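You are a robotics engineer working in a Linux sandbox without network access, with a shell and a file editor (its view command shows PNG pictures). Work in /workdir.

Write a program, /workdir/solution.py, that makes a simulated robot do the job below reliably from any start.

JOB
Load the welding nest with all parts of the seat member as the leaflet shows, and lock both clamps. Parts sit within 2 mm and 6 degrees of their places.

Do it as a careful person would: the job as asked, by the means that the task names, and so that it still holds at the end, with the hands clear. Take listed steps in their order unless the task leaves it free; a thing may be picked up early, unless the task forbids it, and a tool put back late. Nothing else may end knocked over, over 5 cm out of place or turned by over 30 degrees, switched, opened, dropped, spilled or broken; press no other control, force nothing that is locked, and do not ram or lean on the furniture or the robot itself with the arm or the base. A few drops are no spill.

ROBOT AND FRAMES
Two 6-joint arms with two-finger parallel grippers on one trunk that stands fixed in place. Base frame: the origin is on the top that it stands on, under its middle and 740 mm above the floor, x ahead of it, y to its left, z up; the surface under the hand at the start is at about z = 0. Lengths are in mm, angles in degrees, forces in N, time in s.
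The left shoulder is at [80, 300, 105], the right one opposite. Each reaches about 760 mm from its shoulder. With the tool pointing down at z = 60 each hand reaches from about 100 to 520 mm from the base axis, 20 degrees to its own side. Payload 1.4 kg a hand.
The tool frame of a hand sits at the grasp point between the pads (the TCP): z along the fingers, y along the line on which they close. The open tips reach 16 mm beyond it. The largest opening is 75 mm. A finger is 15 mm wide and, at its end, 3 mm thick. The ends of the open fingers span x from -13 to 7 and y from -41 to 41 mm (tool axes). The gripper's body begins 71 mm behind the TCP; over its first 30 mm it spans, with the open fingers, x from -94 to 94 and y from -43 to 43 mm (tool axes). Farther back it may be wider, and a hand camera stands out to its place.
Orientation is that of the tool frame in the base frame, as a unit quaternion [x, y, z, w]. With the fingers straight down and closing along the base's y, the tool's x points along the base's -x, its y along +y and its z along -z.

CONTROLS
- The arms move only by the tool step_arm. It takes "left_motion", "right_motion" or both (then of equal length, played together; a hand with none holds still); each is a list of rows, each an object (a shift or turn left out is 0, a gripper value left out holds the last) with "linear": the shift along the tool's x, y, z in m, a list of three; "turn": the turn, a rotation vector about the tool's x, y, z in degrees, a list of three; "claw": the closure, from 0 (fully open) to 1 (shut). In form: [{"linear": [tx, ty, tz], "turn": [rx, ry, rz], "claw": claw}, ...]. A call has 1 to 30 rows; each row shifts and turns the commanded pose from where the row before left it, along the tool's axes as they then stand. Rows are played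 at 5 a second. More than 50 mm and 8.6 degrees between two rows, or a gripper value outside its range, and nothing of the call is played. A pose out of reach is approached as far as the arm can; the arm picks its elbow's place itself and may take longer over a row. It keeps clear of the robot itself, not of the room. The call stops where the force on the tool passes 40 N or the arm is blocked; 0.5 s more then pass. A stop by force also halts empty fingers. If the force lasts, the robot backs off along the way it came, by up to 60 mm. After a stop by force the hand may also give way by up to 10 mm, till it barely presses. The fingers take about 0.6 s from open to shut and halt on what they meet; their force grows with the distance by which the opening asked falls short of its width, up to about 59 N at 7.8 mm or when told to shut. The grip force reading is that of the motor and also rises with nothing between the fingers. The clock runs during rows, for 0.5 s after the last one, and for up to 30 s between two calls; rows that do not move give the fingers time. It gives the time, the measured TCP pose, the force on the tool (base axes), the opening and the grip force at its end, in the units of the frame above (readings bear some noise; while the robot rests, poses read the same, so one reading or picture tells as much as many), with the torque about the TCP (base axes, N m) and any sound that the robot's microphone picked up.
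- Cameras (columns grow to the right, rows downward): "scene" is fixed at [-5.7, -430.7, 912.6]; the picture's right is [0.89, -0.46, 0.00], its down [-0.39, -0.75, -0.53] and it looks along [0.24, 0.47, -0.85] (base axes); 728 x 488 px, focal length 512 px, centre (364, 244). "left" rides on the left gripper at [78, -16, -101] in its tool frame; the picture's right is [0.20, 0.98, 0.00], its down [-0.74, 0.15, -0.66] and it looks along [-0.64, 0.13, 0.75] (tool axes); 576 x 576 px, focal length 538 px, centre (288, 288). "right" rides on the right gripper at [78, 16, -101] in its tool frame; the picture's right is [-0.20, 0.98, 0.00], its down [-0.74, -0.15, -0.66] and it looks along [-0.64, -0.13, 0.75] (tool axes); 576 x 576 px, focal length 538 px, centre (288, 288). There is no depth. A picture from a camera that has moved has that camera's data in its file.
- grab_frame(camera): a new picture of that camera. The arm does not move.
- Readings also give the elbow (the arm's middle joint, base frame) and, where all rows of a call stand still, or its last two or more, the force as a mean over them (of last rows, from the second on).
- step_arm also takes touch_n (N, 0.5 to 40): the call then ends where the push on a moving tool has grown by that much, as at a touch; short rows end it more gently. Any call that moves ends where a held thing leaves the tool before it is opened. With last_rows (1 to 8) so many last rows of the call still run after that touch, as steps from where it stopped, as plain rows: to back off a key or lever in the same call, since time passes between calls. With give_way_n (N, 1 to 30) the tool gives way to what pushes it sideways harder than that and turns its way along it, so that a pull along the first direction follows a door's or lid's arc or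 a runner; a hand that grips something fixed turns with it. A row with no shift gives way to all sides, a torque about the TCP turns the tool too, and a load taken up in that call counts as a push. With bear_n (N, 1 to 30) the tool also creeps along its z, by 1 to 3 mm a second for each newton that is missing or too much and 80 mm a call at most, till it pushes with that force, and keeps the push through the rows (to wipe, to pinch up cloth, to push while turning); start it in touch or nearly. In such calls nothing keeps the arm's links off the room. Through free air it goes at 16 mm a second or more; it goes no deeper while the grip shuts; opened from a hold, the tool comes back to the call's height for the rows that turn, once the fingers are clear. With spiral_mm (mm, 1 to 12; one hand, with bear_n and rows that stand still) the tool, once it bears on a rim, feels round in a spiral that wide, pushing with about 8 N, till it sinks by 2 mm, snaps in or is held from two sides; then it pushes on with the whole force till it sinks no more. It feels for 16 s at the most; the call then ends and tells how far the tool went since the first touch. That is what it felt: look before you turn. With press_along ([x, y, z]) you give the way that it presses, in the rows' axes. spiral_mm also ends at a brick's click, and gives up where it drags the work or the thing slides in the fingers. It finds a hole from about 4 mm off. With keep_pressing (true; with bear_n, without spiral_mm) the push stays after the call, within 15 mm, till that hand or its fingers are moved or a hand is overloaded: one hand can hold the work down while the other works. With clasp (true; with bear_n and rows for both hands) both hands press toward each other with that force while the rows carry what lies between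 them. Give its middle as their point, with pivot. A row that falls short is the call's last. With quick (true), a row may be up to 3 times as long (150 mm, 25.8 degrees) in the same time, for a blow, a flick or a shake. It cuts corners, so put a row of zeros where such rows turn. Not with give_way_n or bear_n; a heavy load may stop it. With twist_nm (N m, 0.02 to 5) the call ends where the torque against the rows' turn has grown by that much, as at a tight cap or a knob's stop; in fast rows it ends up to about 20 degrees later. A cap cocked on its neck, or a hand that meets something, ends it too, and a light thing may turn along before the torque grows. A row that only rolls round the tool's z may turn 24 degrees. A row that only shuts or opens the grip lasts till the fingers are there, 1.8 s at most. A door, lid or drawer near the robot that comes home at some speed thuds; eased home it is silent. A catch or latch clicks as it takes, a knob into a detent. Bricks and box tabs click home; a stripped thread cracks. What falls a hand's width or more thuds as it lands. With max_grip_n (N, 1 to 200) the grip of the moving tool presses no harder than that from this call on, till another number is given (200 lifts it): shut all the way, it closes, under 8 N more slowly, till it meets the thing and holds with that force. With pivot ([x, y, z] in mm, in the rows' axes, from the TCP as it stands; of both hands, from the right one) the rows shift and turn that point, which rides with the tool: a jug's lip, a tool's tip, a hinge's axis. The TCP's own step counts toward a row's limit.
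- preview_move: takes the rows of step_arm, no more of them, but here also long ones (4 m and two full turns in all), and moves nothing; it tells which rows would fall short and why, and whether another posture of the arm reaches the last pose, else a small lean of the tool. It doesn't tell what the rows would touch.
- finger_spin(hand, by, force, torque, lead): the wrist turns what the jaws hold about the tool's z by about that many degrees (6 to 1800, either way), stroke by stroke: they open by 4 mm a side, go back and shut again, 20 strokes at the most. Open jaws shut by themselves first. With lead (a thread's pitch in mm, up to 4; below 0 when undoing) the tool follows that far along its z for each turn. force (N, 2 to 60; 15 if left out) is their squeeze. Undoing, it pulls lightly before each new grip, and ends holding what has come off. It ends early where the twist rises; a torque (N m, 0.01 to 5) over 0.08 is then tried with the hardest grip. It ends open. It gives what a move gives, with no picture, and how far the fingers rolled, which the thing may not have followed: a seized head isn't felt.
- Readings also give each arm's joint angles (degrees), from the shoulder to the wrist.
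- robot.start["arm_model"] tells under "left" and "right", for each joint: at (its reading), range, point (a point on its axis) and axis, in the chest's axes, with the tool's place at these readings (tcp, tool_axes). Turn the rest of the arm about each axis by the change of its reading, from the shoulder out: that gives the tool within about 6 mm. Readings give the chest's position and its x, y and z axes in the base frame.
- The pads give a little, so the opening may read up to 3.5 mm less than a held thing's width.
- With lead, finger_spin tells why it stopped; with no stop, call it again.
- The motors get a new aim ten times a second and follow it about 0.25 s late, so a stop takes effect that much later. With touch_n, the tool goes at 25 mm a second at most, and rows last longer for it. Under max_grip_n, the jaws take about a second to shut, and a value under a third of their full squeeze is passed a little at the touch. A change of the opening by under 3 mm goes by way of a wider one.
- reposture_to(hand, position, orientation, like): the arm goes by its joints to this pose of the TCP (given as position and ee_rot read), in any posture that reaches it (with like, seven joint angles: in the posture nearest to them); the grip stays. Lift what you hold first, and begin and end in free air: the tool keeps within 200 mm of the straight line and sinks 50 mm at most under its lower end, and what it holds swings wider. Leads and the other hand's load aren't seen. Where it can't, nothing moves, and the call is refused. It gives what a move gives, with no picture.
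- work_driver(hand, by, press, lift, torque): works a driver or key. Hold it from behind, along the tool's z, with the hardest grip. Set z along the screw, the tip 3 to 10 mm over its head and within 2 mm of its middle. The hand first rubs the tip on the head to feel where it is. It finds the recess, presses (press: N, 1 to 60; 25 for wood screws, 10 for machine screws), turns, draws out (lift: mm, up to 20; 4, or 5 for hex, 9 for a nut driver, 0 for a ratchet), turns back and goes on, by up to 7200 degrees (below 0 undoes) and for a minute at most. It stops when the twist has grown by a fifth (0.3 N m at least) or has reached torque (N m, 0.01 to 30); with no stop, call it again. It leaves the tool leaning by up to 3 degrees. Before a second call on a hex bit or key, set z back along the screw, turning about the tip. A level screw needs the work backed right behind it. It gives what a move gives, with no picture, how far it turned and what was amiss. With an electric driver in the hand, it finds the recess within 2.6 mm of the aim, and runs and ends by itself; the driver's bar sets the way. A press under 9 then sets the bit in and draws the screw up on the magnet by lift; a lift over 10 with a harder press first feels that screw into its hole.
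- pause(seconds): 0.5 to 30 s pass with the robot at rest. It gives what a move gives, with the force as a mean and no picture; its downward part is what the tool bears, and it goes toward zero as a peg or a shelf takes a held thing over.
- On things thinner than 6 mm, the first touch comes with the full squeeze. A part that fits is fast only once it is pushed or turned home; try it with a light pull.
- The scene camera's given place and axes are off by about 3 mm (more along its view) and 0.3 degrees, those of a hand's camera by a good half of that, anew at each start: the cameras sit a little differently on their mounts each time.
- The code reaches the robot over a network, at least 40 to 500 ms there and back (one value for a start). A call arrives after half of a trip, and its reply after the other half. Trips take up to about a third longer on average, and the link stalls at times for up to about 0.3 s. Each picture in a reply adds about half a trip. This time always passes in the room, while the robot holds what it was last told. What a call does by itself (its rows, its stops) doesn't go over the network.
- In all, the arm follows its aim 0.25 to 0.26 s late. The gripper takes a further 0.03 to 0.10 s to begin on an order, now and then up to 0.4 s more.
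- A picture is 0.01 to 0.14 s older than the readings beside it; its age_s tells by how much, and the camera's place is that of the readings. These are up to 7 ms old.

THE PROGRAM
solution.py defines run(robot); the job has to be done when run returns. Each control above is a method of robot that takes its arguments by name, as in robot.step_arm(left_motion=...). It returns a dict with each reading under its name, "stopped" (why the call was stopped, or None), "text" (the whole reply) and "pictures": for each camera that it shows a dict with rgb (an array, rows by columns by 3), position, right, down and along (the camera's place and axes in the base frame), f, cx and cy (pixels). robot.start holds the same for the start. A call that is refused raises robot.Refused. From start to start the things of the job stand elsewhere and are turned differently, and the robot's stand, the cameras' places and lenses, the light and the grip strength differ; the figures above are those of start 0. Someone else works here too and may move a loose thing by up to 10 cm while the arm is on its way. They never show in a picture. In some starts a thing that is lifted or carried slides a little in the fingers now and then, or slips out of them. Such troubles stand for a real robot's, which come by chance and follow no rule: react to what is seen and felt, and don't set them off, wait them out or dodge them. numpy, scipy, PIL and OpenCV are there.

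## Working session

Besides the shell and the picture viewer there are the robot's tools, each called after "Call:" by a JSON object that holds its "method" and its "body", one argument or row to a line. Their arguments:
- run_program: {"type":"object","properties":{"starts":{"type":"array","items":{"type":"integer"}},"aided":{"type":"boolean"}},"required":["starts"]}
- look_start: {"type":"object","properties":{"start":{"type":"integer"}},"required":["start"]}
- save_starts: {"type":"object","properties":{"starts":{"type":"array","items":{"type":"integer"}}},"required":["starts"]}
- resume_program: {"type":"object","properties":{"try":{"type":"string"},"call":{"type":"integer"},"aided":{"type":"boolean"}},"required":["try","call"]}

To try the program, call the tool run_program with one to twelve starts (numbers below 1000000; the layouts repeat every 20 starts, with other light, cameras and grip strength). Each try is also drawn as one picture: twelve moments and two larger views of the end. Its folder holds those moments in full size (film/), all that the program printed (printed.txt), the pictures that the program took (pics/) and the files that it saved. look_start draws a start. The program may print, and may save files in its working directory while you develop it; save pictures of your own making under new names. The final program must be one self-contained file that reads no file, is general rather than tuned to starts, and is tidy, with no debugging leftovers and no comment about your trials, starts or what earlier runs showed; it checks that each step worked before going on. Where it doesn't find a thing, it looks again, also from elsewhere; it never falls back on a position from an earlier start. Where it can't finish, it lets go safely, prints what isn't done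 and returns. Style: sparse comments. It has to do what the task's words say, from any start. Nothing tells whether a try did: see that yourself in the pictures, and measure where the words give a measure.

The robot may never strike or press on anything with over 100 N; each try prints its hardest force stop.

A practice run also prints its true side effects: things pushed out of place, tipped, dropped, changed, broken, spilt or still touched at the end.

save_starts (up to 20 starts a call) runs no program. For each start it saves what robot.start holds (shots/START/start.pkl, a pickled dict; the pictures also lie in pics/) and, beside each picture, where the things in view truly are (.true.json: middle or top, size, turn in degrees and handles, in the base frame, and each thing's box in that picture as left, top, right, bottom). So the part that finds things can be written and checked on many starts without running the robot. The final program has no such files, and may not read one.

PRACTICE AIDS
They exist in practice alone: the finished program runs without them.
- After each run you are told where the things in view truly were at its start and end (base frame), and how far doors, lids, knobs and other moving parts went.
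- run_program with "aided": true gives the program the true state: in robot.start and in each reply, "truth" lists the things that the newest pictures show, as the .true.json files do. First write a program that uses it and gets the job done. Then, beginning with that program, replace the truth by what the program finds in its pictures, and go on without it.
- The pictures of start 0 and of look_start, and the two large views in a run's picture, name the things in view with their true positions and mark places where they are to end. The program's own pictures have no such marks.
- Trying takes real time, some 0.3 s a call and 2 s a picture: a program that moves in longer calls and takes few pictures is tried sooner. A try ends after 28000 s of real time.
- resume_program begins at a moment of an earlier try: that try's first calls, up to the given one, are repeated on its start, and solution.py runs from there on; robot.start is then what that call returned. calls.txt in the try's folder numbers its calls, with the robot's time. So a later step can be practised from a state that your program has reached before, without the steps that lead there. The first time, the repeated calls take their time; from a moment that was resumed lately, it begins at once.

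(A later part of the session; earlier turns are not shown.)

```bash
cd /workdir; ls; wc -l src/*.py dev/*.py; cat src/a_geom.py
```

```text
dev
pics
runs
shots
solution.py
src
start0
tmp
   161 src/a_geom.py
   111 src/b_models.py
   223 src/c_vision.py
    66 src/e_filter.py
   186 src/f_arm.py
    76 src/g_room.py
   111 src/h_cell.py
   257 src/i_job.py
    21 dev/an1.py
     9 dev/an2.py
    39 dev/ba0.py
     8 dev/build.py
    30 dev/cal1.py
    22 dev/cal2.py
     9 dev/dry.py
    24 dev/fake.py
     9 dev/fing.py
    38 dev/fing2.py
    19 dev/fing3.py
    27 dev/fing4.py
    25 dev/grip0.py
   116 dev/hooks.py
    93 dev/kin.py
    18 dev/kin0.py
    22 dev/lev0.py
    21 dev/lev1.py
    16 dev/lib.py
    14 dev/mast.py
    17 dev/mont.py
    29 dev/nestfit.py
    20 dev/nestfit2.py
    51 dev/partfit.py
    29 dev/pfit.py
    30 dev/plan0.py
    24 dev/plan1.py
     7 dev/show5.py
     7 dev/zoom5.py
  1985 total
"""Load the seat member into the welding nest and lock both clamps.

Lengths are in mm and angles in degrees; poses are 4 x 4 matrices.
"""
import copy
import functools
import itertools
import math

import cv2
import numpy as np
from scipy import ndimage
from scipy.linalg import block_diag
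from scipy.sparse.csgraph import dijkstra
from scipy.spatial import ConvexHull, cKDTree
from scipy.spatial.transform import Rotation

cv2.setNumThreads(1)


# ---------------------------------------------------------------- geometry

def rx(a):
    c, s = math.cos(math.radians(a)), math.sin(math.radians(a))
    return np.array([[1, 0, 0], [0, c, -s], [0, s, c]])


def ry(a):
    c, s = math.cos(math.radians(a)), math.sin(math.radians(a))
    return np.array([[c, 0, s], [0, 1, 0], [-s, 0, c]])


def rz(a):
    c, s = math.cos(math.radians(a)), math.sin(math.radians(a))
    return np.array([[c, -s, 0], [s, c, 0], [0, 0, 1]])


def rot(v):
    return Rotation.from_rotvec(np.radians(v)).as_matrix()


def rotvec(R):
    return np.degrees(Rotation.from_matrix(R).as_rotvec())


def frame(R=None, p=(0, 0, 0)):
    T = np.eye(4)
    if R is not None:
        T[:3, :3] = R
    T[:3, 3] = p
    return T


def shift(x, y, z):
    return frame(p=(x, y, z))


def inv(T):
    return frame(T[:3, :3].T, -T[:3, :3].T @ T[:3, 3])


def apply(T, points):
    return np.asarray(points, float) @ T[:3, :3].T + T[:3, 3]


def nudge(T, d):
    return T @ frame(rot(d[3:]), d[:3])


def gap(A, B):
    """The shift and turn, in A's axes, that take A to B."""
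    D = inv(A) @ B
    return np.r_[D[:3, 3], rotvec(D[:3, :3])]


def yaw_of(T):
    return math.degrees(math.atan2(T[1, 0], T[0, 0]))


def wrap(a, period=360):
    return (a + period / 2) % period - period / 2


def norm(v, axis=None):
    return np.linalg.norm(v, axis=axis)


def unit(v):
    return v / (np.linalg.norm(v, axis=-1, keepdims=True) + 1e-12)


def off_segment(points, a, b):
    t = np.clip((points - a) @ (b - a) / ((b - a) @ (b - a)), 0, 1)
    return norm(points - a - t[:, None] * (b - a), 1)


def box(x, y, z, bevel=0):
    corners = np.array(list(itertools.product(x, y, z)), float)
    inward = bevel * np.sign(corners.mean(0) - corners)
    return np.vstack([corners + inward * (1 - axis) for axis in np.eye(3)]) if bevel else corners


def turned(profile, x=0, y=0, sides=16):
    a = np.arange(sides) * 2 * np.pi / sides
    return np.vstack([np.c_[x + r * np.cos(a), y + r * np.sin(a), np.full(sides, z)] for r, z in profile])


class Solid:
    """A convex piece with its face planes and edges (both ends, both faces' normals)."""

    def __init__(self, points, material):
        points = np.asarray(points, float)
        hull = ConvexHull(points)
        self.points, self.material = points[hull.vertices], material
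        self.planes = hull.equations[np.unique(hull.equations.round(4), axis=0, return_index=True)[1]]
        self.edges = []
        for face, (corners, others) in enumerate(zip(hull.simplices, hull.neighbors)):
            for k, other in enumerate(others):
                n1, n2 = hull.equations[face, :3], hull.equations[other, :3]
                if other > face and n1 @ n2 < 0.9999:
                    self.edges.append((points[corners[k - 1]], points[corners[k - 2]], n1, n2))


class Body:
    """Convex solids, and round holes given as (centre, normal, radius)."""

    def __init__(self, solids, holes=(), crease=55):
        self.solids = solids
        shared = {}
        for solid in solids:
            for p, q, *normals in solid.edges:
                shared.setdefault(tuple(sorted([tuple(p.round(3)), tuple(q.round(3))])), []).extend(normals)
        edges = []
        for (p, q), normals in shared.items():
            outer = [n for n in normals if all(n @ m > -0.9999 for m in normals)]
            if len(outer) >= 2 and outer[0] @ outer[1] < 0.9999:
                edges.append(np.r_[p, q, outer[0], outer[1], outer[0] @ outer[1] < math.cos(math.radians(crease))])
        for centre, normal, radius in holes:
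            side = unit(np.cross(normal, (1, 2, 3)))
            a = np.linspace(0, 2 * np.pi, 25)[:, None]
            ring = centre + radius * (np.cos(a) * side + np.sin(a) * np.cross(normal, side))
            edges += [np.r_[p, q, normal, normal, 1] for p, q in zip(ring, ring[1:])]
        self.edges = np.array(edges)
        self.points = np.vstack([s.points for s in solids])
        self.low, self.high = self.points.min(0), self.points.max(0)
        dots = np.vstack([np.linspace(e[:3], e[3:6], 2 + int(norm(e[3:6] - e[:3]) / 7)) for e in self.edges])
        self.cloud = dots[np.unique(np.rint(dots / 3), axis=0, return_index=True)[1]]

    def distance(self, points):
        """A lower bound of each point's distance from the body; negative inside."""
        return np.min([(points @ s.planes[:, :3].T + s.planes[:, 3]).max(1) for s in self.solids], 0)

    def joined(self, other, T):
        both = copy.copy(self)
        e = other.edges
        moved = np.c_[apply(T, e[:, :3]), apply(T, e[:, 3:6]), e[:, 6:9] @ T[:3, :3].T, e[:, 9:12] @ T[:3, :3].T, e[:, 12]]
        both.solids = self.solids + [Solid(apply(T, s.points), s.material) for s in other.solids]
        both.edges = np.vstack([self.edges, moved])
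        both.points = np.vstack([self.points, apply(T, other.points)])
        both.cloud = np.vstack([self.cloud, apply(T, other.cloud)])
        return both
```

```bash
cd /workdir; cat src/b_models.py; cat src/c_vision.py
```

```text
# ---------------------------------------------------------------- models

TABLE, STEEL, BLUE, COPPER, IRON, YELLOW, RED, ORANGE, BLACK = range(9)
TINTS = np.array([(-0.032, -0.012), (-0.004, -0.003), (-0.09, 0.16), (0.17, -0.19), (-0.006, -0.015),
                  (0.07, -0.28), (0.38, -0.17), (0.27, -0.34), (0, 0)])
SHEET = np.isin(np.arange(9), (STEEL, YELLOW))
OPPONENT = np.array([(0.33, 1.2, -0.6), (0.34, -1.2, -0.6), (0.33, 0, 1.2)], np.float32)

MOUNTS = {'left': frame(rot((-34.36, -27.96, 74.71)), (77.5, -16.2, -101.3)),
          'right': frame(rot((-29.48, -36.25, 96.85)), (77.5, 16.2, -102.3))}
# Sections of a finger: z, front, back, inner face, outer face.
FINGER = ((14.6, 5.7, -6.3, 0, 2.9), (-14.3, 7.5, -31, 0.7, 6.5), (-52, 8.9, -57, 2.8, 20.8), (-71, 14, -60, 2.8, 24))


@functools.lru_cache(None)
def make_fingers(width):
    rings = [[(f, i, z), (b, i, z), (b, i + 1, z), (f, o, z)] for z, f, b, i, o in FINGER]
    return Body([Solid((np.array(a + b) + (0, width / 2, 0)) * (1, side, 1), BLACK)
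                 for side in (1, -1) for a, b in zip(rings, rings[1:])])


def make_nest():
    solids = [Solid(box((-69.1, 109.3), (-135, 135), (0.6, 12), 1.8), BLUE)]
    for s in (-1, 1):
        solids += [Solid(box((-45.4, 45.4), (45.1 * s, 62.8 * s), (10, 29.7), 1.7), COPPER),
                   Solid(box((-45.4, 45.4), (91.1 * s, 108.9 * s), (10, 29.7), 1.7), IRON),
                   Solid(box((58, 95.5), (34.4 * s, 73.6 * s), (10, 69.8), 1.5), IRON)]
        solids += [Solid(turned([(7.3, 12), (7.3, 13.4)], x, 123.8 * s), IRON) for x in (-58.7, 98.5)]
        solids += [Solid([(x, 54 * s + k * y, z) for y in (6.8, 10.3)
                          for x, z in ((58.5, 69), (94, 69), (63, 102), (82, 102))], IRON) for k in (-1, 1)]
    for y in PINS:
        solids += [Solid(turned([(5, 20), (5, 76), (1.6, PIN_TOP)], 0, y), IRON),
                   Solid(turned([(9.1, 12), (9.1, 28.2)], 0, y), IRON)]
    return Body(solids)


def make_lever(colour):
    return Body([Solid(box((-81.5, 6), (-5.6, 5.6), (-5.5, 4.5), 1), IRON),
                 Solid(turned([(6.9, -23), (6.9, -16)], -72), BLACK),
                 Solid(turned([(3, -16), (3.5, 14)], -72, sides=8), IRON),
                 Solid(box((-5.7, 5.7), (-4.5, 4.5), (0, 43)), IRON),
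                 Solid(turned([(9, 40.6), (9, 81.4), (6.7, 86.2), (2.7, 88.5)]), colour)])


def pressed(length, half, level, walls, holes, crease):
    """A sheet with its web at that level, bent down or up into walls given as (y, z, inner y, inner z)."""
    s = -1 if level else 1
    bend = [(half - 3, level, half - 3.1, level + 1.7 * s), (half - 0.9, level + 0.9 * s, half - 3, level + 1.72 * s),
            (half, level + 3 * s, half - 2.3, level + 3 * s)]
    rings = [[(x, side * y, z) for x in (-length / 2, length / 2) for y, z in (section[:2], section[2:])]
             for side in (-1, 1) for section in (bend + walls)[::side]]
    return Body([Solid(a + b, STEEL) for a, b in zip(rings, rings[1:])],
                [((x, 0, level or 1.7), UP, 5.5) for x in holes], crease)


def make_bracket():
    a = np.radians([0, 30, 60, 90])
    tab = [(17.8, 0.2), *zip(11 + 6.8 * np.cos(a), 23 + 6.8 * np.sin(a))]
    return Body([Solid(box((-39.6, 46), (-17.8, 17.8), (0.3, 1.8)), STEEL),
                 Solid([(x, s * y, z) for x in (45.9, 47.9) for s in (-1, 1) for y, z in tab], STEEL)],
                [((-26, 0, 1.8), UP, 5.5), ((26, 0, 1.8), UP, 5.5),
                 ((47.9, 0, 18.3), (1, 0, 0), 5), ((45.9, 0, 18.3), (-1, 0, 0), 5)], 40)


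class Kind:
    """A sort of part. It looks the same after a turn by period. The fingers shut to width round the
    point hold, with their tips at the height tips; the pins enter its holes at the height entry."""

    def __init__(self, name, body, mass, period, holes, entry, width, hold, tips, seats):
        self.name, self.body, self.mass, self.period, self.width = name, body, mass, period, width
        self.holes = np.array([(x, 0, entry) for x in holes], float)
        self.hold, self.tips = hold, tips
        self.seats = [frame(rz(yaw), (0, y, z)) for y, z, yaw in seats]
        self.rise = PIN_TOP - entry - seats[0][1]
        self.turns = [frame(rz(a)) for a in range(0, 360, period)]
        self.hull = Body([Solid(box(*zip(body.low, body.high)), STEEL)])


UP = (0, 0, 1)
PINS, PIN_TOP = (-80, -28, 28, 80), 88.3
NEST = make_nest()
CHANNEL = Kind('narrow channel', pressed(220, 22.2, 0, [(22.2, 17.8, 19.9, 17.8)], PINS, 80),
               0.26, 180, PINS, 0, 44, (0, 0, 11), 3.5, [(0, 30, 90)])
TUBE = Kind('crush tube', Body([Solid(turned([(9, 0), (9, 31.8)], sides=24), STEEL)], [((0, 0, 31.8), UP, 5.5)]),
            0.04, 15, (0,), 0, 18, (0, 0, 23), 14, [(-80, 32, 0), (80, 32, 0)])
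STIFFENER = Kind('short stiffener', pressed(88, 17.1, 31.7, [(17.1, 0, 14.8, 0)], (-28, 28), 20),
                 0.13, 180, (-28, 28), 30, 34, (0, 0, 24), 17, [(0, 32, 90)])
PRESSING = Kind('flanged pressing', pressed(220, 25.4, 35.8, [(25.4, 2.2, 23.1, 0.5), (42.8, 2.2, 42.8, 0.5)], PINS, 20),
                0.5, 180, PINS, 34, 50, (0, 0, 24), 12, [(0, 30, 90)])
BRACKET = Kind('seat bracket', make_bracket(),
               0.06, 360, (-26, 26), 0, 36, (47, 0, 14), 4, [(-54, 66, -90), (54, 66, 90)])
NUT = Kind('yellow weld nut', Body([Solid(turned([(10.9, 0.3), (10.9, 9.6)], sides=6), YELLOW)], [((0, 0, 9.6), UP, 5.3)]),
           0.02, 60, (0,), 0, 19, (0, 0, 6), 2, [(y, 68, 0) for y in (-80, 80, -28, 28)])
KINDS = (CHANNEL, TUBE, STIFFENER, PRESSING, BRACKET, NUT)

TRUNK = [((0, 0, -10), (0, 0, 20), 54), ((0, 0, 50), (-125, 0, 460), 26), ((-125, 0, 460), (-130, 0, 640), 32),
         ((-130, 0, 640), (-70, 0, 630), 78)]


@functools.lru_cache(None)
def make_hand(width, sign):
    """Fingers, their carriages, rail, motor, and the camera on its boom."""
    pieces = [box((-92, 14), (s * (width / 2 + 3), s * (width / 2 + 26)), (-71, -60)) for s in (-1, 1)]
    pieces += [box((-94, 2), (-44, 44), (-82, -70)), turned([(43, -200), (43, -80)], -47, sides=8),
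               np.vstack([box((68, 100), (-33 * sign, 0), (-125, -93)), box((-10, 0), (-14, 14), (-137, -110))])]
    return Body(make_fingers(width).solids + [Solid(piece, BLACK) for piece in pieces])


def capsule_cloud(a, b, radius):
    ball = unit(np.array([p for p in itertools.product((-1, 0, 1), repeat=3) if any(p)], float))
    return (np.linspace(a, b, 2 + int(norm(np.subtract(b, a)) / 35))[:, None] + radius * ball).reshape(-1, 3)
# ---------------------------------------------------------------- fitting models to pictures

def chroma(rgb):
    rgb = np.asarray(rgb, np.float32)
    r, g, b = rgb[..., 0], rgb[..., 1], rgb[..., 2]
    return np.stack([r - g, b - (r + g) / 2], -1) / (r + g + b + 20)[..., None]


class View:
    """A picture with its camera; blind marks the pixels where something is in the way."""

    def __init__(self, picture, pose=None):
        self.rgb = np.asarray(picture['rgb'], np.float32)
        self.height, self.width = self.rgb.shape[:2]
        self.f, self.centre = picture['f'], np.array([picture['cx'], picture['cy']]) - 0.5
        axes = Rotation.from_matrix(np.c_[picture['right'], picture['down'], picture['along']])
        self.pose = frame(axes.as_matrix(), picture['position']) if pose is None else pose
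        self.blind = np.zeros((self.height, self.width), bool)
        self.cache = {}

    def project(self, points):
        local = (points - self.pose[:3, 3]) @ self.pose[:3, :3]
        return self.f * local[..., :2] / np.maximum(local[..., 2:], 1) + self.centre

    def rays(self, pixels):
        flat = (np.asarray(pixels, float) - self.centre) / self.f
        return flat @ self.pose[:3, :2].T + self.pose[:3, 2]

    def on_plane(self, pixels, z):
        rays = self.rays(pixels)
        return self.pose[:3, 3] + rays * (z - self.pose[2, 3]) / np.minimum(rays[..., 2:], -1e-3)

    def shows(self, pixels, border=4):
        u, v = np.rint(pixels).astype(int).T
        inside = (u >= border) & (v >= border) & (u < self.width - border) & (v < self.height - border)
        return inside & ~self.blind[v.clip(0, self.height - 1), u.clip(0, self.width - 1)]

    def cover(self, points, grow=0):
        """Mark what lies behind the hull of these points as unseen."""
        points = points[(points - self.pose[:3, 3]) @ self.pose[:3, 2] > 10]
        if len(points) > 2:
            hull = cv2.convexHull(np.rint(self.project(points)).astype(np.int32))
            cv2.fillConvexPoly(self.blind.view(np.uint8), hull, 1)
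            cv2.polylines(self.blind.view(np.uint8), [hull], True, 1, 2 * grow + 1)

    def cast(self, pixels, bodies):
        """Depth and material of the first thing on each pixel's ray."""
        depth, material = np.full(len(pixels), 1e5), np.full(len(pixels), TABLE)
        rays = self.rays(pixels)
        u, v = pixels.T

        def covered(points):
            outline = self.project(points)
            (u0, v0), (u1, v1) = outline.min(0), outline.max(0)
            return np.flatnonzero((u >= u0) & (u <= u1) & (v >= v0) & (v <= v1))

        for body, T in bodies:
            if not len(covered(apply(T, body.points))):
                continue
            eye, local = apply(inv(T), self.pose[:3, 3]), rays @ T[:3, :3]
            for solid in body.solids:
                near = covered(apply(T, solid.points))
                if not len(near):
                    continue
                slope = local[near] @ solid.planes[:, :3].T + 1e-12
                t = -(solid.planes[:, :3] @ eye + solid.planes[:, 3]) / slope
                enter, leave = np.where(slope < 0, t, 0).max(1), np.where(slope > 0, t, 1e6).min(1)
                hit = (enter < leave) & (enter < depth[near]) & (leave > 0)
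                depth[near[hit]], material[near[hit]] = enter[hit], solid.material
        return depth, material

    def slopes(self, blur):
        """Steps of brightness and of the two chroma channels along columns and rows."""
        if blur not in self.cache:
            soft = cv2.GaussianBlur(self.rgb, (0, 0), blur)
            layers = np.dstack([np.log(soft.sum(2) + 40), chroma(soft)])
            gain = 2.5 * math.hypot(blur, 1.0) / 8
            both = [cv2.Sobel(layers, cv2.CV_32F, k, 1 - k, scale=gain) for k in (1, 0)]
            self.cache[blur] = np.dstack(both) * ~self.blind[..., None]
        return self.cache[blur]


class Outline:
    """Points on the edges of a body that a view should show, with the colour step across each."""

    def __init__(self, view, body, T, others=(), spacing=5.0):
        self.view = view
        eye = apply(inv(T), view.pose[:3, 3])
        e = body.edges
        front = [((eye - e[:, :3]) * e[:, k:k + 3]).sum(1) > 0 for k in (6, 9)]
        e = e[(front[0] != front[1]) | (front[0] & (e[:, 12] > 0))]
        a, along = e[:, :3], e[:, 3:6] - e[:, :3]
        sight = a + along / 2 - eye
        length = np.minimum(view.f * norm(np.cross(along, sight), 1) / (sight ** 2).sum(1), 900)
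        ends = np.cumsum(length)
        marks = np.arange(spacing / 2, ends[-1], spacing)
        which = np.searchsorted(ends, marks)
        points = a[which] + along[which] * (1 - (ends[which] - marks) / length[which])[:, None]
        ahead = points + 0.1 * unit(along[which])
        pixels = view.project(apply(T, points))
        depth = (apply(T, points) - view.pose[:3, 3]) @ view.pose[:3, 2]
        keep = view.cast(pixels, [(body, T)])[0] > depth - 0.7
        self.possible = max(1, keep.sum())
        keep &= view.shows(pixels) & (depth > 30)
        keep[keep] = view.cast(pixels[keep], others)[0] > depth[keep] - 3
        points, ahead, pixels, depth = points[keep], ahead[keep], pixels[keep], depth[keep]
        normals = unit(view.project(apply(T, ahead)) - pixels)[:, ::-1] * (1, -1)
        beside = np.vstack([pixels + 1.5 * normals, pixels - 1.5 * normals])
        beyond, materials = (x.reshape(2, -1) for x in view.cast(beside, [(body, T), *others]))
        keep = (beyond.min(0) > depth - 25) & ((materials[0] != materials[1]) | SHEET[materials[0]])
        self.points, self.ahead, self.normals = points[keep], ahead[keep], normals[keep]
        self.materials = materials[:, keep]
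        self.step = TINTS[self.materials[0]] - TINTS[self.materials[1]]
        size = norm(self.step, 1)
        self.probe = (self.step / np.maximum(size, 0.03)[:, None] ** 2).astype(np.float32)
        self.coloured = np.interp(size, [0, 0.02, 0.06, 0.1], [0, 0.35, 0.35, 0.9]).astype(np.float32)

    def __len__(self):
        return len(self.points)

    def evidence(self, slopes, normals, pick=slice(None)):
        """How much the slopes (..., points, 6) look like each point's edge, from -1 to 1."""
        across = slopes[..., :3] * normals[:, :1] + slopes[..., 3:] * normals[:, 1:]
        along = slopes[..., 0] * normals[:, 1] - slopes[..., 3] * normals[:, 0]
        bright = np.maximum(np.abs(across[..., 0]) - np.abs(along), 0) ** 2
        tint = np.clip(1.6 * (across[..., 1] * self.probe[pick, 0] + across[..., 2] * self.probe[pick, 1]), -1, 1)
        return (1 - self.coloured[pick]) * bright / (bright + 0.005) + self.coloured[pick] * tint

    def scores(self, T, moves, blur, most=160):
        view = self.view
        pick = np.linspace(0, len(self) - 1, min(most, len(self))).astype(int)
        M = inv(view.pose) @ T
        turns = (M[:3, :3] @ rot(moves[:, 3:])).astype(np.float32)
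        local = turns @ self.points[pick].T.astype(np.float32) + apply(M, moves[:, :3]).astype(np.float32)[..., None]
        scale = np.float32(view.f) / np.maximum(local[:, 2], 1)
        u = (local[:, 0] * scale + np.float32(view.centre[0] + 0.5)).astype(int).clip(0, view.width - 1)
        v = (local[:, 1] * scale + np.float32(view.centre[1] + 0.5)).astype(int).clip(0, view.height - 1)
        slopes = view.slopes(blur).reshape(-1, 6).take(v * view.width + u, 0)
        return self.evidence(slopes, self.normals[pick].astype(np.float32), pick).mean(1)

    def match(self, T, reach):
        """Edges near each point: their offsets and weights, and how a nudge of T moves the point."""
        view = self.view
        pixels = view.project(apply(T, self.points))
        normals = unit(view.project(apply(T, self.ahead)) - pixels)[:, ::-1] * (1, -1)
        steps = np.arange(-reach, reach + 0.1, 0.5)
        grid = (pixels + steps[:, None, None] * normals).astype(np.float32)
        worth = self.evidence(cv2.remap(view.slopes(1.0), grid, None, cv2.INTER_LINEAR), normals)
        if 'soft' not in view.cache:
            view.cache['soft'] = cv2.GaussianBlur(view.rgb, (0, 0), 0.7) @ OPPONENT
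        side = (1.5 * normals[:, ::-1] * (1, -1)).astype(np.float32)
        profile = sum(cv2.remap(view.cache['soft'], grid + k * side, None, cv2.INTER_CUBIC,
                                borderMode=cv2.BORDER_REPLICATE) for k in (-1, 0, 1))
        change = ndimage.gaussian_filter1d(profile, 1.0, 0, order=1, mode='nearest') ** 2
        strength = np.sqrt(change[..., 0] * (1 - self.coloured) ** 2 + change[..., 1:].sum(2))
        before, here, after = strength[:-2], strength[1:-1], strength[2:]
        peak = (here > before) & (here >= after)
        offsets = steps[1:-1, None] + 0.25 * peak * (after - before) / np.maximum(2 * here - before - after, 1e-6)
        weights = peak * np.maximum(worth[1:-1], 0) ** 2 * np.sqrt(here / (strength.max(0) + 1e-6))
        moved = [view.project(apply(nudge(T, d), self.points)) for d in 0.01 * np.eye(6)]
        return offsets, weights, 100 * ((np.array(moved) - pixels) * normals).sum(2).T


class Fit:
    def __init__(self, pose, score=0.0, share=0.0, count=0, information=np.zeros((6, 6))):
        self.pose, self.score, self.share, self.count, self.information = pose, score, share, count, information


def nearest_edges(offsets, weights, expected, spread):
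    odds = weights * np.exp(-0.5 * ((offsets - expected) / spread) ** 2)
    total = odds.sum(0) + 1e-9
    return (odds * offsets).sum(0) / total, total / (total + 0.08)


def polish(view, body, T, centre, stiffness, others=(), spacing=4.0):
    """Pull a nearly right pose onto the edges, against a spring that ties it to centre."""
    for spreads in ((2.5, 2.0, 1.5, 1.2), (1.2, 0.9, 0.7, 0.7, 0.7)):
        outline = Outline(view, body, T, others, spacing)
        if len(outline) < 8:
            return Fit(T)
        offsets, weights, J = outline.match(T, 3 * math.ceil(spreads[0]))
        d, away = np.zeros(6), gap(centre, T)
        for spread in spreads:
            target, trust = nearest_edges(offsets, weights, J @ d, spread)
            weighted = J.T * trust / (0.7 ** 2 * max(1, trust.sum() / 60))
            information = weighted @ J
            d = np.linalg.solve(information + stiffness, weighted @ target - stiffness @ away)
        T = nudge(T, d)
    score = outline.scores(T, np.zeros((1, 6)), 1.0, 2000)[0]
    return Fit(T, math.sqrt(max(score, 0) * trust.mean()), len(outline) / outline.possible, len(outline), information)


def locate(view, body, T, spread, others=(), spacing=4.0, tries=1500, keep=3):
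    """Find a body near pose T; spread is the covariance of T, or six standard deviations."""
    spread = np.asarray(spread, float)
    covariance = (np.diag(spread ** 2) if spread.ndim == 1 else spread) + 1e-6 * np.eye(6)
    root, stiffness = np.linalg.cholesky(covariance), np.linalg.inv(covariance)
    outline = Outline(view, body, T, others, spacing)
    if len(outline) < 8:
        return Fit(T)
    pixels = view.project(apply(T, outline.points))
    flow = np.array([(view.project(apply(nudge(T, 0.01 * d), outline.points)) - pixels).ravel() for d in root.T]) * 100
    gains, ways = np.linalg.eigh(flow @ flow.T / len(outline))
    random = np.random.default_rng(0)
    draws = random.normal(size=(tries, 6)) * random.uniform(0.3, 1.6, (tries, 1))
    size = norm(pixels.std(0))
    for blur in [b for b in (5.0, 2.5) if b < min(math.sqrt(gains[-1]), size / 4)] + [1.0]:
        jitter = ways * np.minimum(0.6, 1.2 * blur / np.sqrt(np.abs(gains) + 1e-9))
        for _ in range(2):
            value = outline.scores(T, draws @ root.T, blur) - 0.002 * (draws ** 2).sum(1)
            best = distinct(draws[np.argsort(-value)[:200]], ways * np.sqrt(np.abs(gains)), 1.5 * blur, 12)
            draws = np.vstack([best, np.repeat(best, 30, 0) + random.normal(size=(30 * len(best), 6)) @ jitter.T])
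    starts = distinct(best, ways * np.sqrt(np.abs(gains)), 3.0, keep)
    fits = [polish(view, body, nudge(T, root @ s), T, stiffness, others, spacing) for s in starts]
    return max(fits, key=lambda f: f.score - 0.002 * gap(T, f.pose) @ stiffness @ gap(T, f.pose))


def distinct(draws, metric, apart, most):
    places, free, kept = draws @ metric, np.ones(len(draws), bool), []
    while free.any() and len(kept) < most:
        kept.append(free.argmax())
        free &= norm(places - places[kept[-1]], 1) > apart
    return draws[kept]
```

```bash
cd /workdir; cat src/e_filter.py src/f_arm.py src/g_room.py
```

```text
# ---------------------------------------------------------------- what is where

class Estimate:
    """One Kalman filter over the errors of arms and cameras and the poses of things."""

    def __init__(self):
        self.mean, self.covariance = np.zeros(0), np.zeros((0, 0))

    def add(self, spread):
        index = len(self.mean) + np.arange(len(spread))
        self.mean = np.r_[self.mean, np.zeros(len(spread))]
        self.covariance = block_diag(self.covariance, np.diag(np.square(spread)))
        return index

    def fade(self, index, spread, keep=0.0):
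        self.mean[index] *= keep
        self.covariance[index] *= keep
        self.covariance[:, index] *= keep
        self.covariance[index, index] += (1 - keep ** 2) * np.square(spread)

    def observe(self, view, camera, thing, others, least, **search):
        """Look for a thing where it should be; a fit that scores at least so much updates the filter."""
        seen = inv(camera.pose()) @ thing.pose()
        H = np.zeros((6, len(self.mean)))
        for k in set(camera.states()) ^ set(thing.states()):
            self.mean[k] += 0.01
            H[:, k] = 100 * gap(seen, inv(camera.pose()) @ thing.pose())
            self.mean[k] -= 0.01
        size, sight = norm(thing.body.high - thing.body.low), inv(seen)[:3, 3]
        blur = 0.15 + norm(sight) / 1500
        noise = blur ** 2 * block_diag(np.eye(3) + np.outer(sight, sight) * (2 / size) ** 2, np.eye(3) * (120 / size) ** 2)
        prior = H @ self.covariance @ H.T + noise
        view.pose = camera.pose()
        fit = locate(view, thing.body, thing.pose(), prior, [(o.body, o.pose()) for o in others], **search)
        if fit.score >= least:
            gain = self.covariance @ H.T @ np.linalg.inv(prior)
            posterior = np.linalg.inv(np.linalg.inv(prior) + fit.information)
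            self.mean += gain @ gap(thing.pose(), fit.pose)
            self.covariance -= gain @ (prior - posterior) @ gain.T
            self.covariance = (self.covariance + self.covariance.T) / 2
            view.pose = camera.pose()
        return fit


class Thing:
    """Something whose pose, on the table or on its parent, the filter follows."""

    def __init__(self, estimate, body, pose, spread, parent=None):
        self.estimate, self.body, self.index = estimate, body, estimate.add(spread)
        self.base, self.parent = pose, parent

    def put(self, pose, spread, parent=None):
        self.base, self.parent = pose, parent
        self.estimate.fade(self.index, spread)

    def states(self):
        return [*self.index, *(self.parent.states() if self.parent else ())]

    def local(self):
        return nudge(self.base, self.estimate.mean[self.index])

    def pose(self):
        return self.parent.pose() @ self.local() if self.parent else self.local()

    def cloud(self):
        return apply(self.pose(), self.body.cloud)
# ---------------------------------------------------------------- arms

DOWN = np.diag([-1.0, 1, -1])
LINKS = np.array([(20, 0, 0), (0, 0, 264), (245, 0, 60), (74, 0, 0), (0, 0, 0), (166.3, 0, -44)])
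FRICTION = np.array([0.4, 1.2, 1.25, 1.25, 1.1, 1.0])
BACKLASH = np.array([0.16, 0.04, 0.02, 0.1, 0.1, 0.03])
DRIFT = np.array([0.12, 0.12, 0.15, 0.2, 0.2, 0.2])
FLEX = np.array([0, 0.1, 0.4, 0.3, 0.3, 0])
SOFTNESS = np.array([0.7, 0.7, 0.7, 3.0, 3.0, 3.0])
PARKED = (-10, -11, 79, 0, 0)


class Trouble(Exception):
    """A step did not work."""


def chain(q):
    """The tool's pose and the joints' points and axes, from the arm's first joint."""
    R, p, points, axes = np.eye(3), np.zeros(3), [], []
    for angle, axis, link in zip(q, (2, 1, 1, 1, 2, 0), LINKS):
        points.append(p)
        axes.append(R[:, axis])
        R = R @ (rx, ry, rz)[axis](angle)
        p = p + R @ link
    return frame(R @ ry(90), p), np.array(points), np.array(axes)


def unchain(T):
    """The joint angles for a tool pose, or None."""
    x, y, z = apply(T, (-44, 0, -166.3))
    swing = math.atan2(y, x)
    M = rz(-math.degrees(swing)) @ T[:3, :3] @ ry(-90)
    pitch = math.atan2(-M[2, 0], M[0, 0])
    r, z = math.hypot(x, y) - 20 - 74 * math.cos(pitch), z + 74 * math.sin(pitch)
    upper, fore, span = 264, math.hypot(245, 60), math.hypot(r, z)
    if not 40 < span < upper + fore - 3:
        return None
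    shoulder = math.atan2(r, z) - math.acos((upper ** 2 + span ** 2 - fore ** 2) / (2 * upper * span))
    elbow = math.asin((upper ** 2 + fore ** 2 - span ** 2) / (2 * upper * fore)) + math.atan2(60, 245)
    return np.degrees([swing, shoulder, elbow, pitch - shoulder - elbow,
                       math.asin(np.clip(M[1, 0], -1, 1)), math.atan2(-M[1, 2], M[1, 1])])


def torques(q, masses):
    """What masses at the elbow, wrist and tool put on each joint, in N m."""
    T, points, axes = chain(q)
    total = np.zeros(6)
    for mass, place, joints in zip(masses, (points[2], points[4], T[:3, 3]), (2, 4, 6)):
        lever = place - points[:joints]
        total[:joints] += 0.00981 * mass * (lever[:, 0] * axes[:joints, 1] - lever[:, 1] * axes[:joints, 0])
    return total


class Arm:
    """An arm steered by its joints: q is where they read, aim is where they are told to be."""

    def __init__(self, robot, side, estimate):
        self.robot, self.side, self.estimate = robot, side, estimate
        self.sign = 1 if side == 'left' else -1
        self.limits = np.array([(-147, 147), (-87, 117), (-87, 84), (-87.4, 87.4), (-87, 87), (-117, 117)]).T
        self.offsets, self.drift = estimate.add([1.3] * 6), estimate.add(DRIFT)
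        self.flex, self.foot = estimate.add(0.6 * FLEX), estimate.add([3, 2, 2])
        self.tip = estimate.add([0.7, 0.7, 1.2, 0.3, 0.3, 0.3])
        estimate.mean[self.flex], estimate.mean[self.tip[3]] = FLEX, -0.7 * self.sign
        self.base = np.rint(robot.start[side + '_position'] - chain(self.angles(robot.start))[0][:3, 3])
        self.read(robot.start)
        self.aim, self.slack = self.q.copy(), np.zeros(6)
        self.leads = np.array([-FRICTION, FRICTION])
        self.held, self.load = None, 0.0

    def angles(self, reply):
        a, s = reply[self.side + '_joint angles'], self.sign
        return np.array([-s * a[0], a[1], a[3] - 90, a[4], s * (a[5] - 90), -s * a[6]])

    def read(self, reply):
        q = self.angles(reply)
        T, points, axes = chain(q)
        J = np.radians(np.cross(axes, T[:3, 3] - points))
        self.q = q + J @ np.linalg.solve(J.T @ J + 4 * np.eye(3), reply[self.side + '_position'] - self.base - T[:3, 3])
        self.width, self.force = reply[self.side + '_width'], np.array(reply[self.side + '_wrist_force'])

    def states(self):
        return [*self.offsets, *self.drift, *self.flex, *self.foot, *self.tip]

    def pose(self, q=None):
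        """Where the tool truly is at these readings, as far as the pictures have told."""
        q, x = self.q if q is None else q, self.estimate.mean
        strain = torques(q, (1.15, 1.25, 0.35 + self.load)) - (0, 4.5, 3.7, 0, 0, 0)
        q = q + x[self.offsets] + x[self.drift] + x[self.flex] * strain - self.slack
        return shift(*self.base + x[self.foot]) @ nudge(chain(q)[0], x[self.tip])

    def links(self, q=None):
        """The arm as capsules: both ends and a radius."""
        points = self.base + chain(self.q if q is None else q)[1]
        return [(points[1], points[2], 45), (points[2], points[3], 52), (points[3], points[4], 48)]

    def column(self):
        return self.base * (1, 1, 0), self.base, 50

    def leeway(self, q):
        return -1 if q is None else min((q - self.limits[0]).min(), (self.limits[1] - q).min())

    def joints(self, T, leeway=1.0, rounds=2):
        """The readings at which the tool is at T, or None."""
        q = unchain(shift(*-self.base) @ T)
        for _ in range(rounds):
            if q is not None and self.leeway(q) > -12:
                q = unchain(chain(q)[0] @ inv(self.pose(q)) @ T)
        return q if self.leeway(q) >= leeway else None

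    def joints_near(self, T, rounds=2):
        """As joints, but the tool leans outward as far as it must."""
        x, y, _ = T[:3, 3] - self.base
        for lean in range(0, 45, 4):
            q = self.joints(frame(rot(lean * unit(np.array([y, -x, 0]))) @ T[:3, :3], T[:3, 3]), 2.0, rounds)
            if q is not None:
                return q
        return None

    def play(self, rows, **options):
        for k in range(0, len(rows), 30):
            reply = self.robot.step_arm(**{self.side + '_motion': rows[k:k + 30]}, **options)
            self.read(reply)
            if reply['stopped']:
                self.aim = self.q.copy()
                raise Trouble(reply['stopped'])
        return reply

    def follow(self, path, pace=35, free=True, **options):
        """Go through these joint angles, leading each joint by what its friction holds back."""
        if any(q is None for q in path):
            raise Trouble('out of reach')
        rows, q, aim, slack = [], self.q, self.aim, self.slack
        lead = aim - q + SOFTNESS * torques(q, (0, 0, self.load))
        for goal in path:
            way = goal - q
            span = gap(chain(q)[0], chain(goal)[0])
            count = math.ceil(max(norm(span[:3]), 5 * norm(span[3:]), 5 * np.abs(way).max(), 1) / pace)
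            for q in np.linspace(q, goal, count + 1)[1:]:
                lead = np.clip(lead + FRICTION / 0.2 * way / count, *self.leads)
                before, aim = aim, np.clip(q + lead - SOFTNESS * torques(q, (0, 0, self.load)), *self.limits)
                rows += make_rows(chain(before)[0], chain(aim)[0])
            slack = np.clip(slack + way, -BACKLASH, BACKLASH)
        start = self.q
        try:
            reply = self.play(rows, **options)
        finally:
            self.estimate.fade(self.drift, DRIFT, 0.97 * math.exp(-norm(self.q - start) / 60))
        self.aim = aim
        self.slack = np.where(np.abs(way) > 1, slack, np.clip(self.slack + self.q - start, -BACKLASH, BACKLASH))
        if free:
            sliding = (lead == self.leads) & (np.abs(way) > 0.1)
            self.leads += 0.5 * sliding * np.clip(q - self.q, -0.8, 0.8)
            self.leads = np.clip(self.leads, [-FRICTION - 1.3, FRICTION - 1.3], [-FRICTION + 1.3, FRICTION + 1.3])
        return reply

    def move(self, T, pace=20, free=True, **options):
        """Go straight to T."""
        start = self.pose()
        way = gap(start, T)
        steps = np.linspace(0, 1, 2 + int(norm(way[:3]) / 20))[1:-1]
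        path = [self.joints_near(nudge(start, s * way)) for s in steps]
        goal = self.joints(T, 0.5)
        return self.follow(path + [self.joints_near(T) if goal is None else goal], pace, free, **options)

    def miss(self, T, points):
        error = apply(self.pose(), points) - apply(T, points)
        return norm(error * (1, 1, 0.6), 1).max()

    def settle(self, T, tolerance, points=((0, 0, 10),), tries=7):
        """Correct until these points of the tool lie where they would at T."""
        for _ in range(tries):
            if self.miss(T, points) < tolerance:
                break
            self.move(T, 10)
        return self.miss(T, points)

    def open_to(self, width):
        self.play([{'claw': float(np.clip(1 - width / 75, 0, 1))}, {}])


def make_rows(A, B):
    way = gap(A, B)
    count = math.ceil(max(norm(way[:3]) / 48, norm(way[3:]) / 8.4, 1e-9))
    return [{'linear': (rot(-way[3:] * k / count) @ way[:3] / count / 1000).tolist(), 'turn': (way[3:] / count).tolist()}
            for k in range(count)]
# ---------------------------------------------------------------- keeping clear

class Room:
    """The points that one arm has to keep clear of."""

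    POSTURES = ((-10, -11, 79), (-16, 14, 78), (-33, 30, 84), (-38, 0, 84), (14, -32, 80), (8, -12, 82))

    def __init__(self, arm, clouds):
        self.arm, self.cloud = arm, np.vstack(clouds)
        self.tall = self.cloud[self.cloud[:, 2] > 95]
        self.cloud = np.vstack([self.cloud, capsule_cloud(*arm.column())])

    def clearance(self, q, hand):
        """How far the hand is from things, and how far above the table."""
        T, links = self.arm.pose(q), self.arm.links(q)
        corners = apply(T, hand.points)
        near = self.cloud[((self.cloud > corners.min(0) - 60) & (self.cloud < corners.max(0) + 60)).all(1)]
        gaps = [hand.distance(apply(inv(T), near)), off_segment(corners, *links[0][:2]) - 35]
        gaps += [off_segment(self.tall, a, b) - radius for a, b, radius in links]
        return np.concatenate(gaps).min(initial=60), corners[:, 2].min()

    def effort(self, exact, rough, hand):
        """How awkward it is to work at the exact poses, coming from the rough one."""
        if any(self.arm.joints(T, -4, 0) is None for T in exact):
            return math.inf
        qs, gaps = [], []
        for T in [*exact, nudge(exact[-1], gap(exact[-1], rough) / 2), rough]:
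            qs.append(self.arm.joints(T, 2.5, 1) if len(qs) < len(exact) else self.arm.joints_near(T, 1))
            if qs[-1] is None or np.abs(qs[-1] - qs[0]).max() > 70:
                return math.inf
            room, height = self.clearance(qs[-1], hand)
            if room < -3 or height < 0.5:
                return math.inf
            gaps.append(room)
        stretch = max(0, -50 - min(q[2] for q in qs))
        tightness = np.interp(min(gaps), (-3, 0, 3, 8, 15, 30), (150, 70, 25, 9, 3, 0))
        return 30 / min(map(self.arm.leeway, qs[:len(exact)])) + tightness + stretch / 8

    def passable(self, a, b, hand, ends):
        length = np.abs(b - a) @ (9, 9, 9, 6, 5, 3)
        s = 0
        while s < length:
            q = a + (b - a) * s / length
            need = min(22, *(gap_there - 2 + 0.8 * np.abs(q - end).max() for end, gap_there in ends))
            spare = min(self.clearance(q, hand)) - need
            if spare < 0:
                return False
            s += 20 + 1.5 * spare
        return True

    def route(self, goal, hand):
        start = self.arm.q
        ends = [(q, min(self.clearance(q, hand))) for q in (start, goal)]
        nodes = [start, goal]
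        for q, lift in itertools.product((start, goal), (40, 90)):
            T = self.arm.pose(q)
            nodes += [self.arm.joints_near(X, 1) for X in (shift(0, 0, lift) @ T, T @ shift(0, 0, -lift))]
        swings, rolls = (start[0], (start[0] + goal[0]) / 2, goal[0]), (start[5], goal[5])
        nodes += [np.r_[swing, posture, 0, roll] for swing in swings for posture in self.POSTURES for roll in rolls]
        nodes = np.array([q for q in nodes if q is not None])
        lengths = norm((nodes[:, None] - nodes) * (1.5, 1.5, 1.5, 1, 1, 0.5), 2) + 8
        checked = set()
        while True:
            before = dijkstra(lengths, indices=0, return_predecessors=True)[1]
            if before[1] < 0:
                raise Trouble('no free way')
            path = [1]
            while path[0]:
                path.insert(0, before[path[0]])
            for a, b in sorted(set(zip(path, path[1:])) - checked):
                if not self.passable(nodes[a], nodes[b], hand, ends):
                    lengths[a, b] = lengths[b, a] = 0
                    break
                checked.add((a, b))
            else:
                return list(nodes[path[1:]])
```

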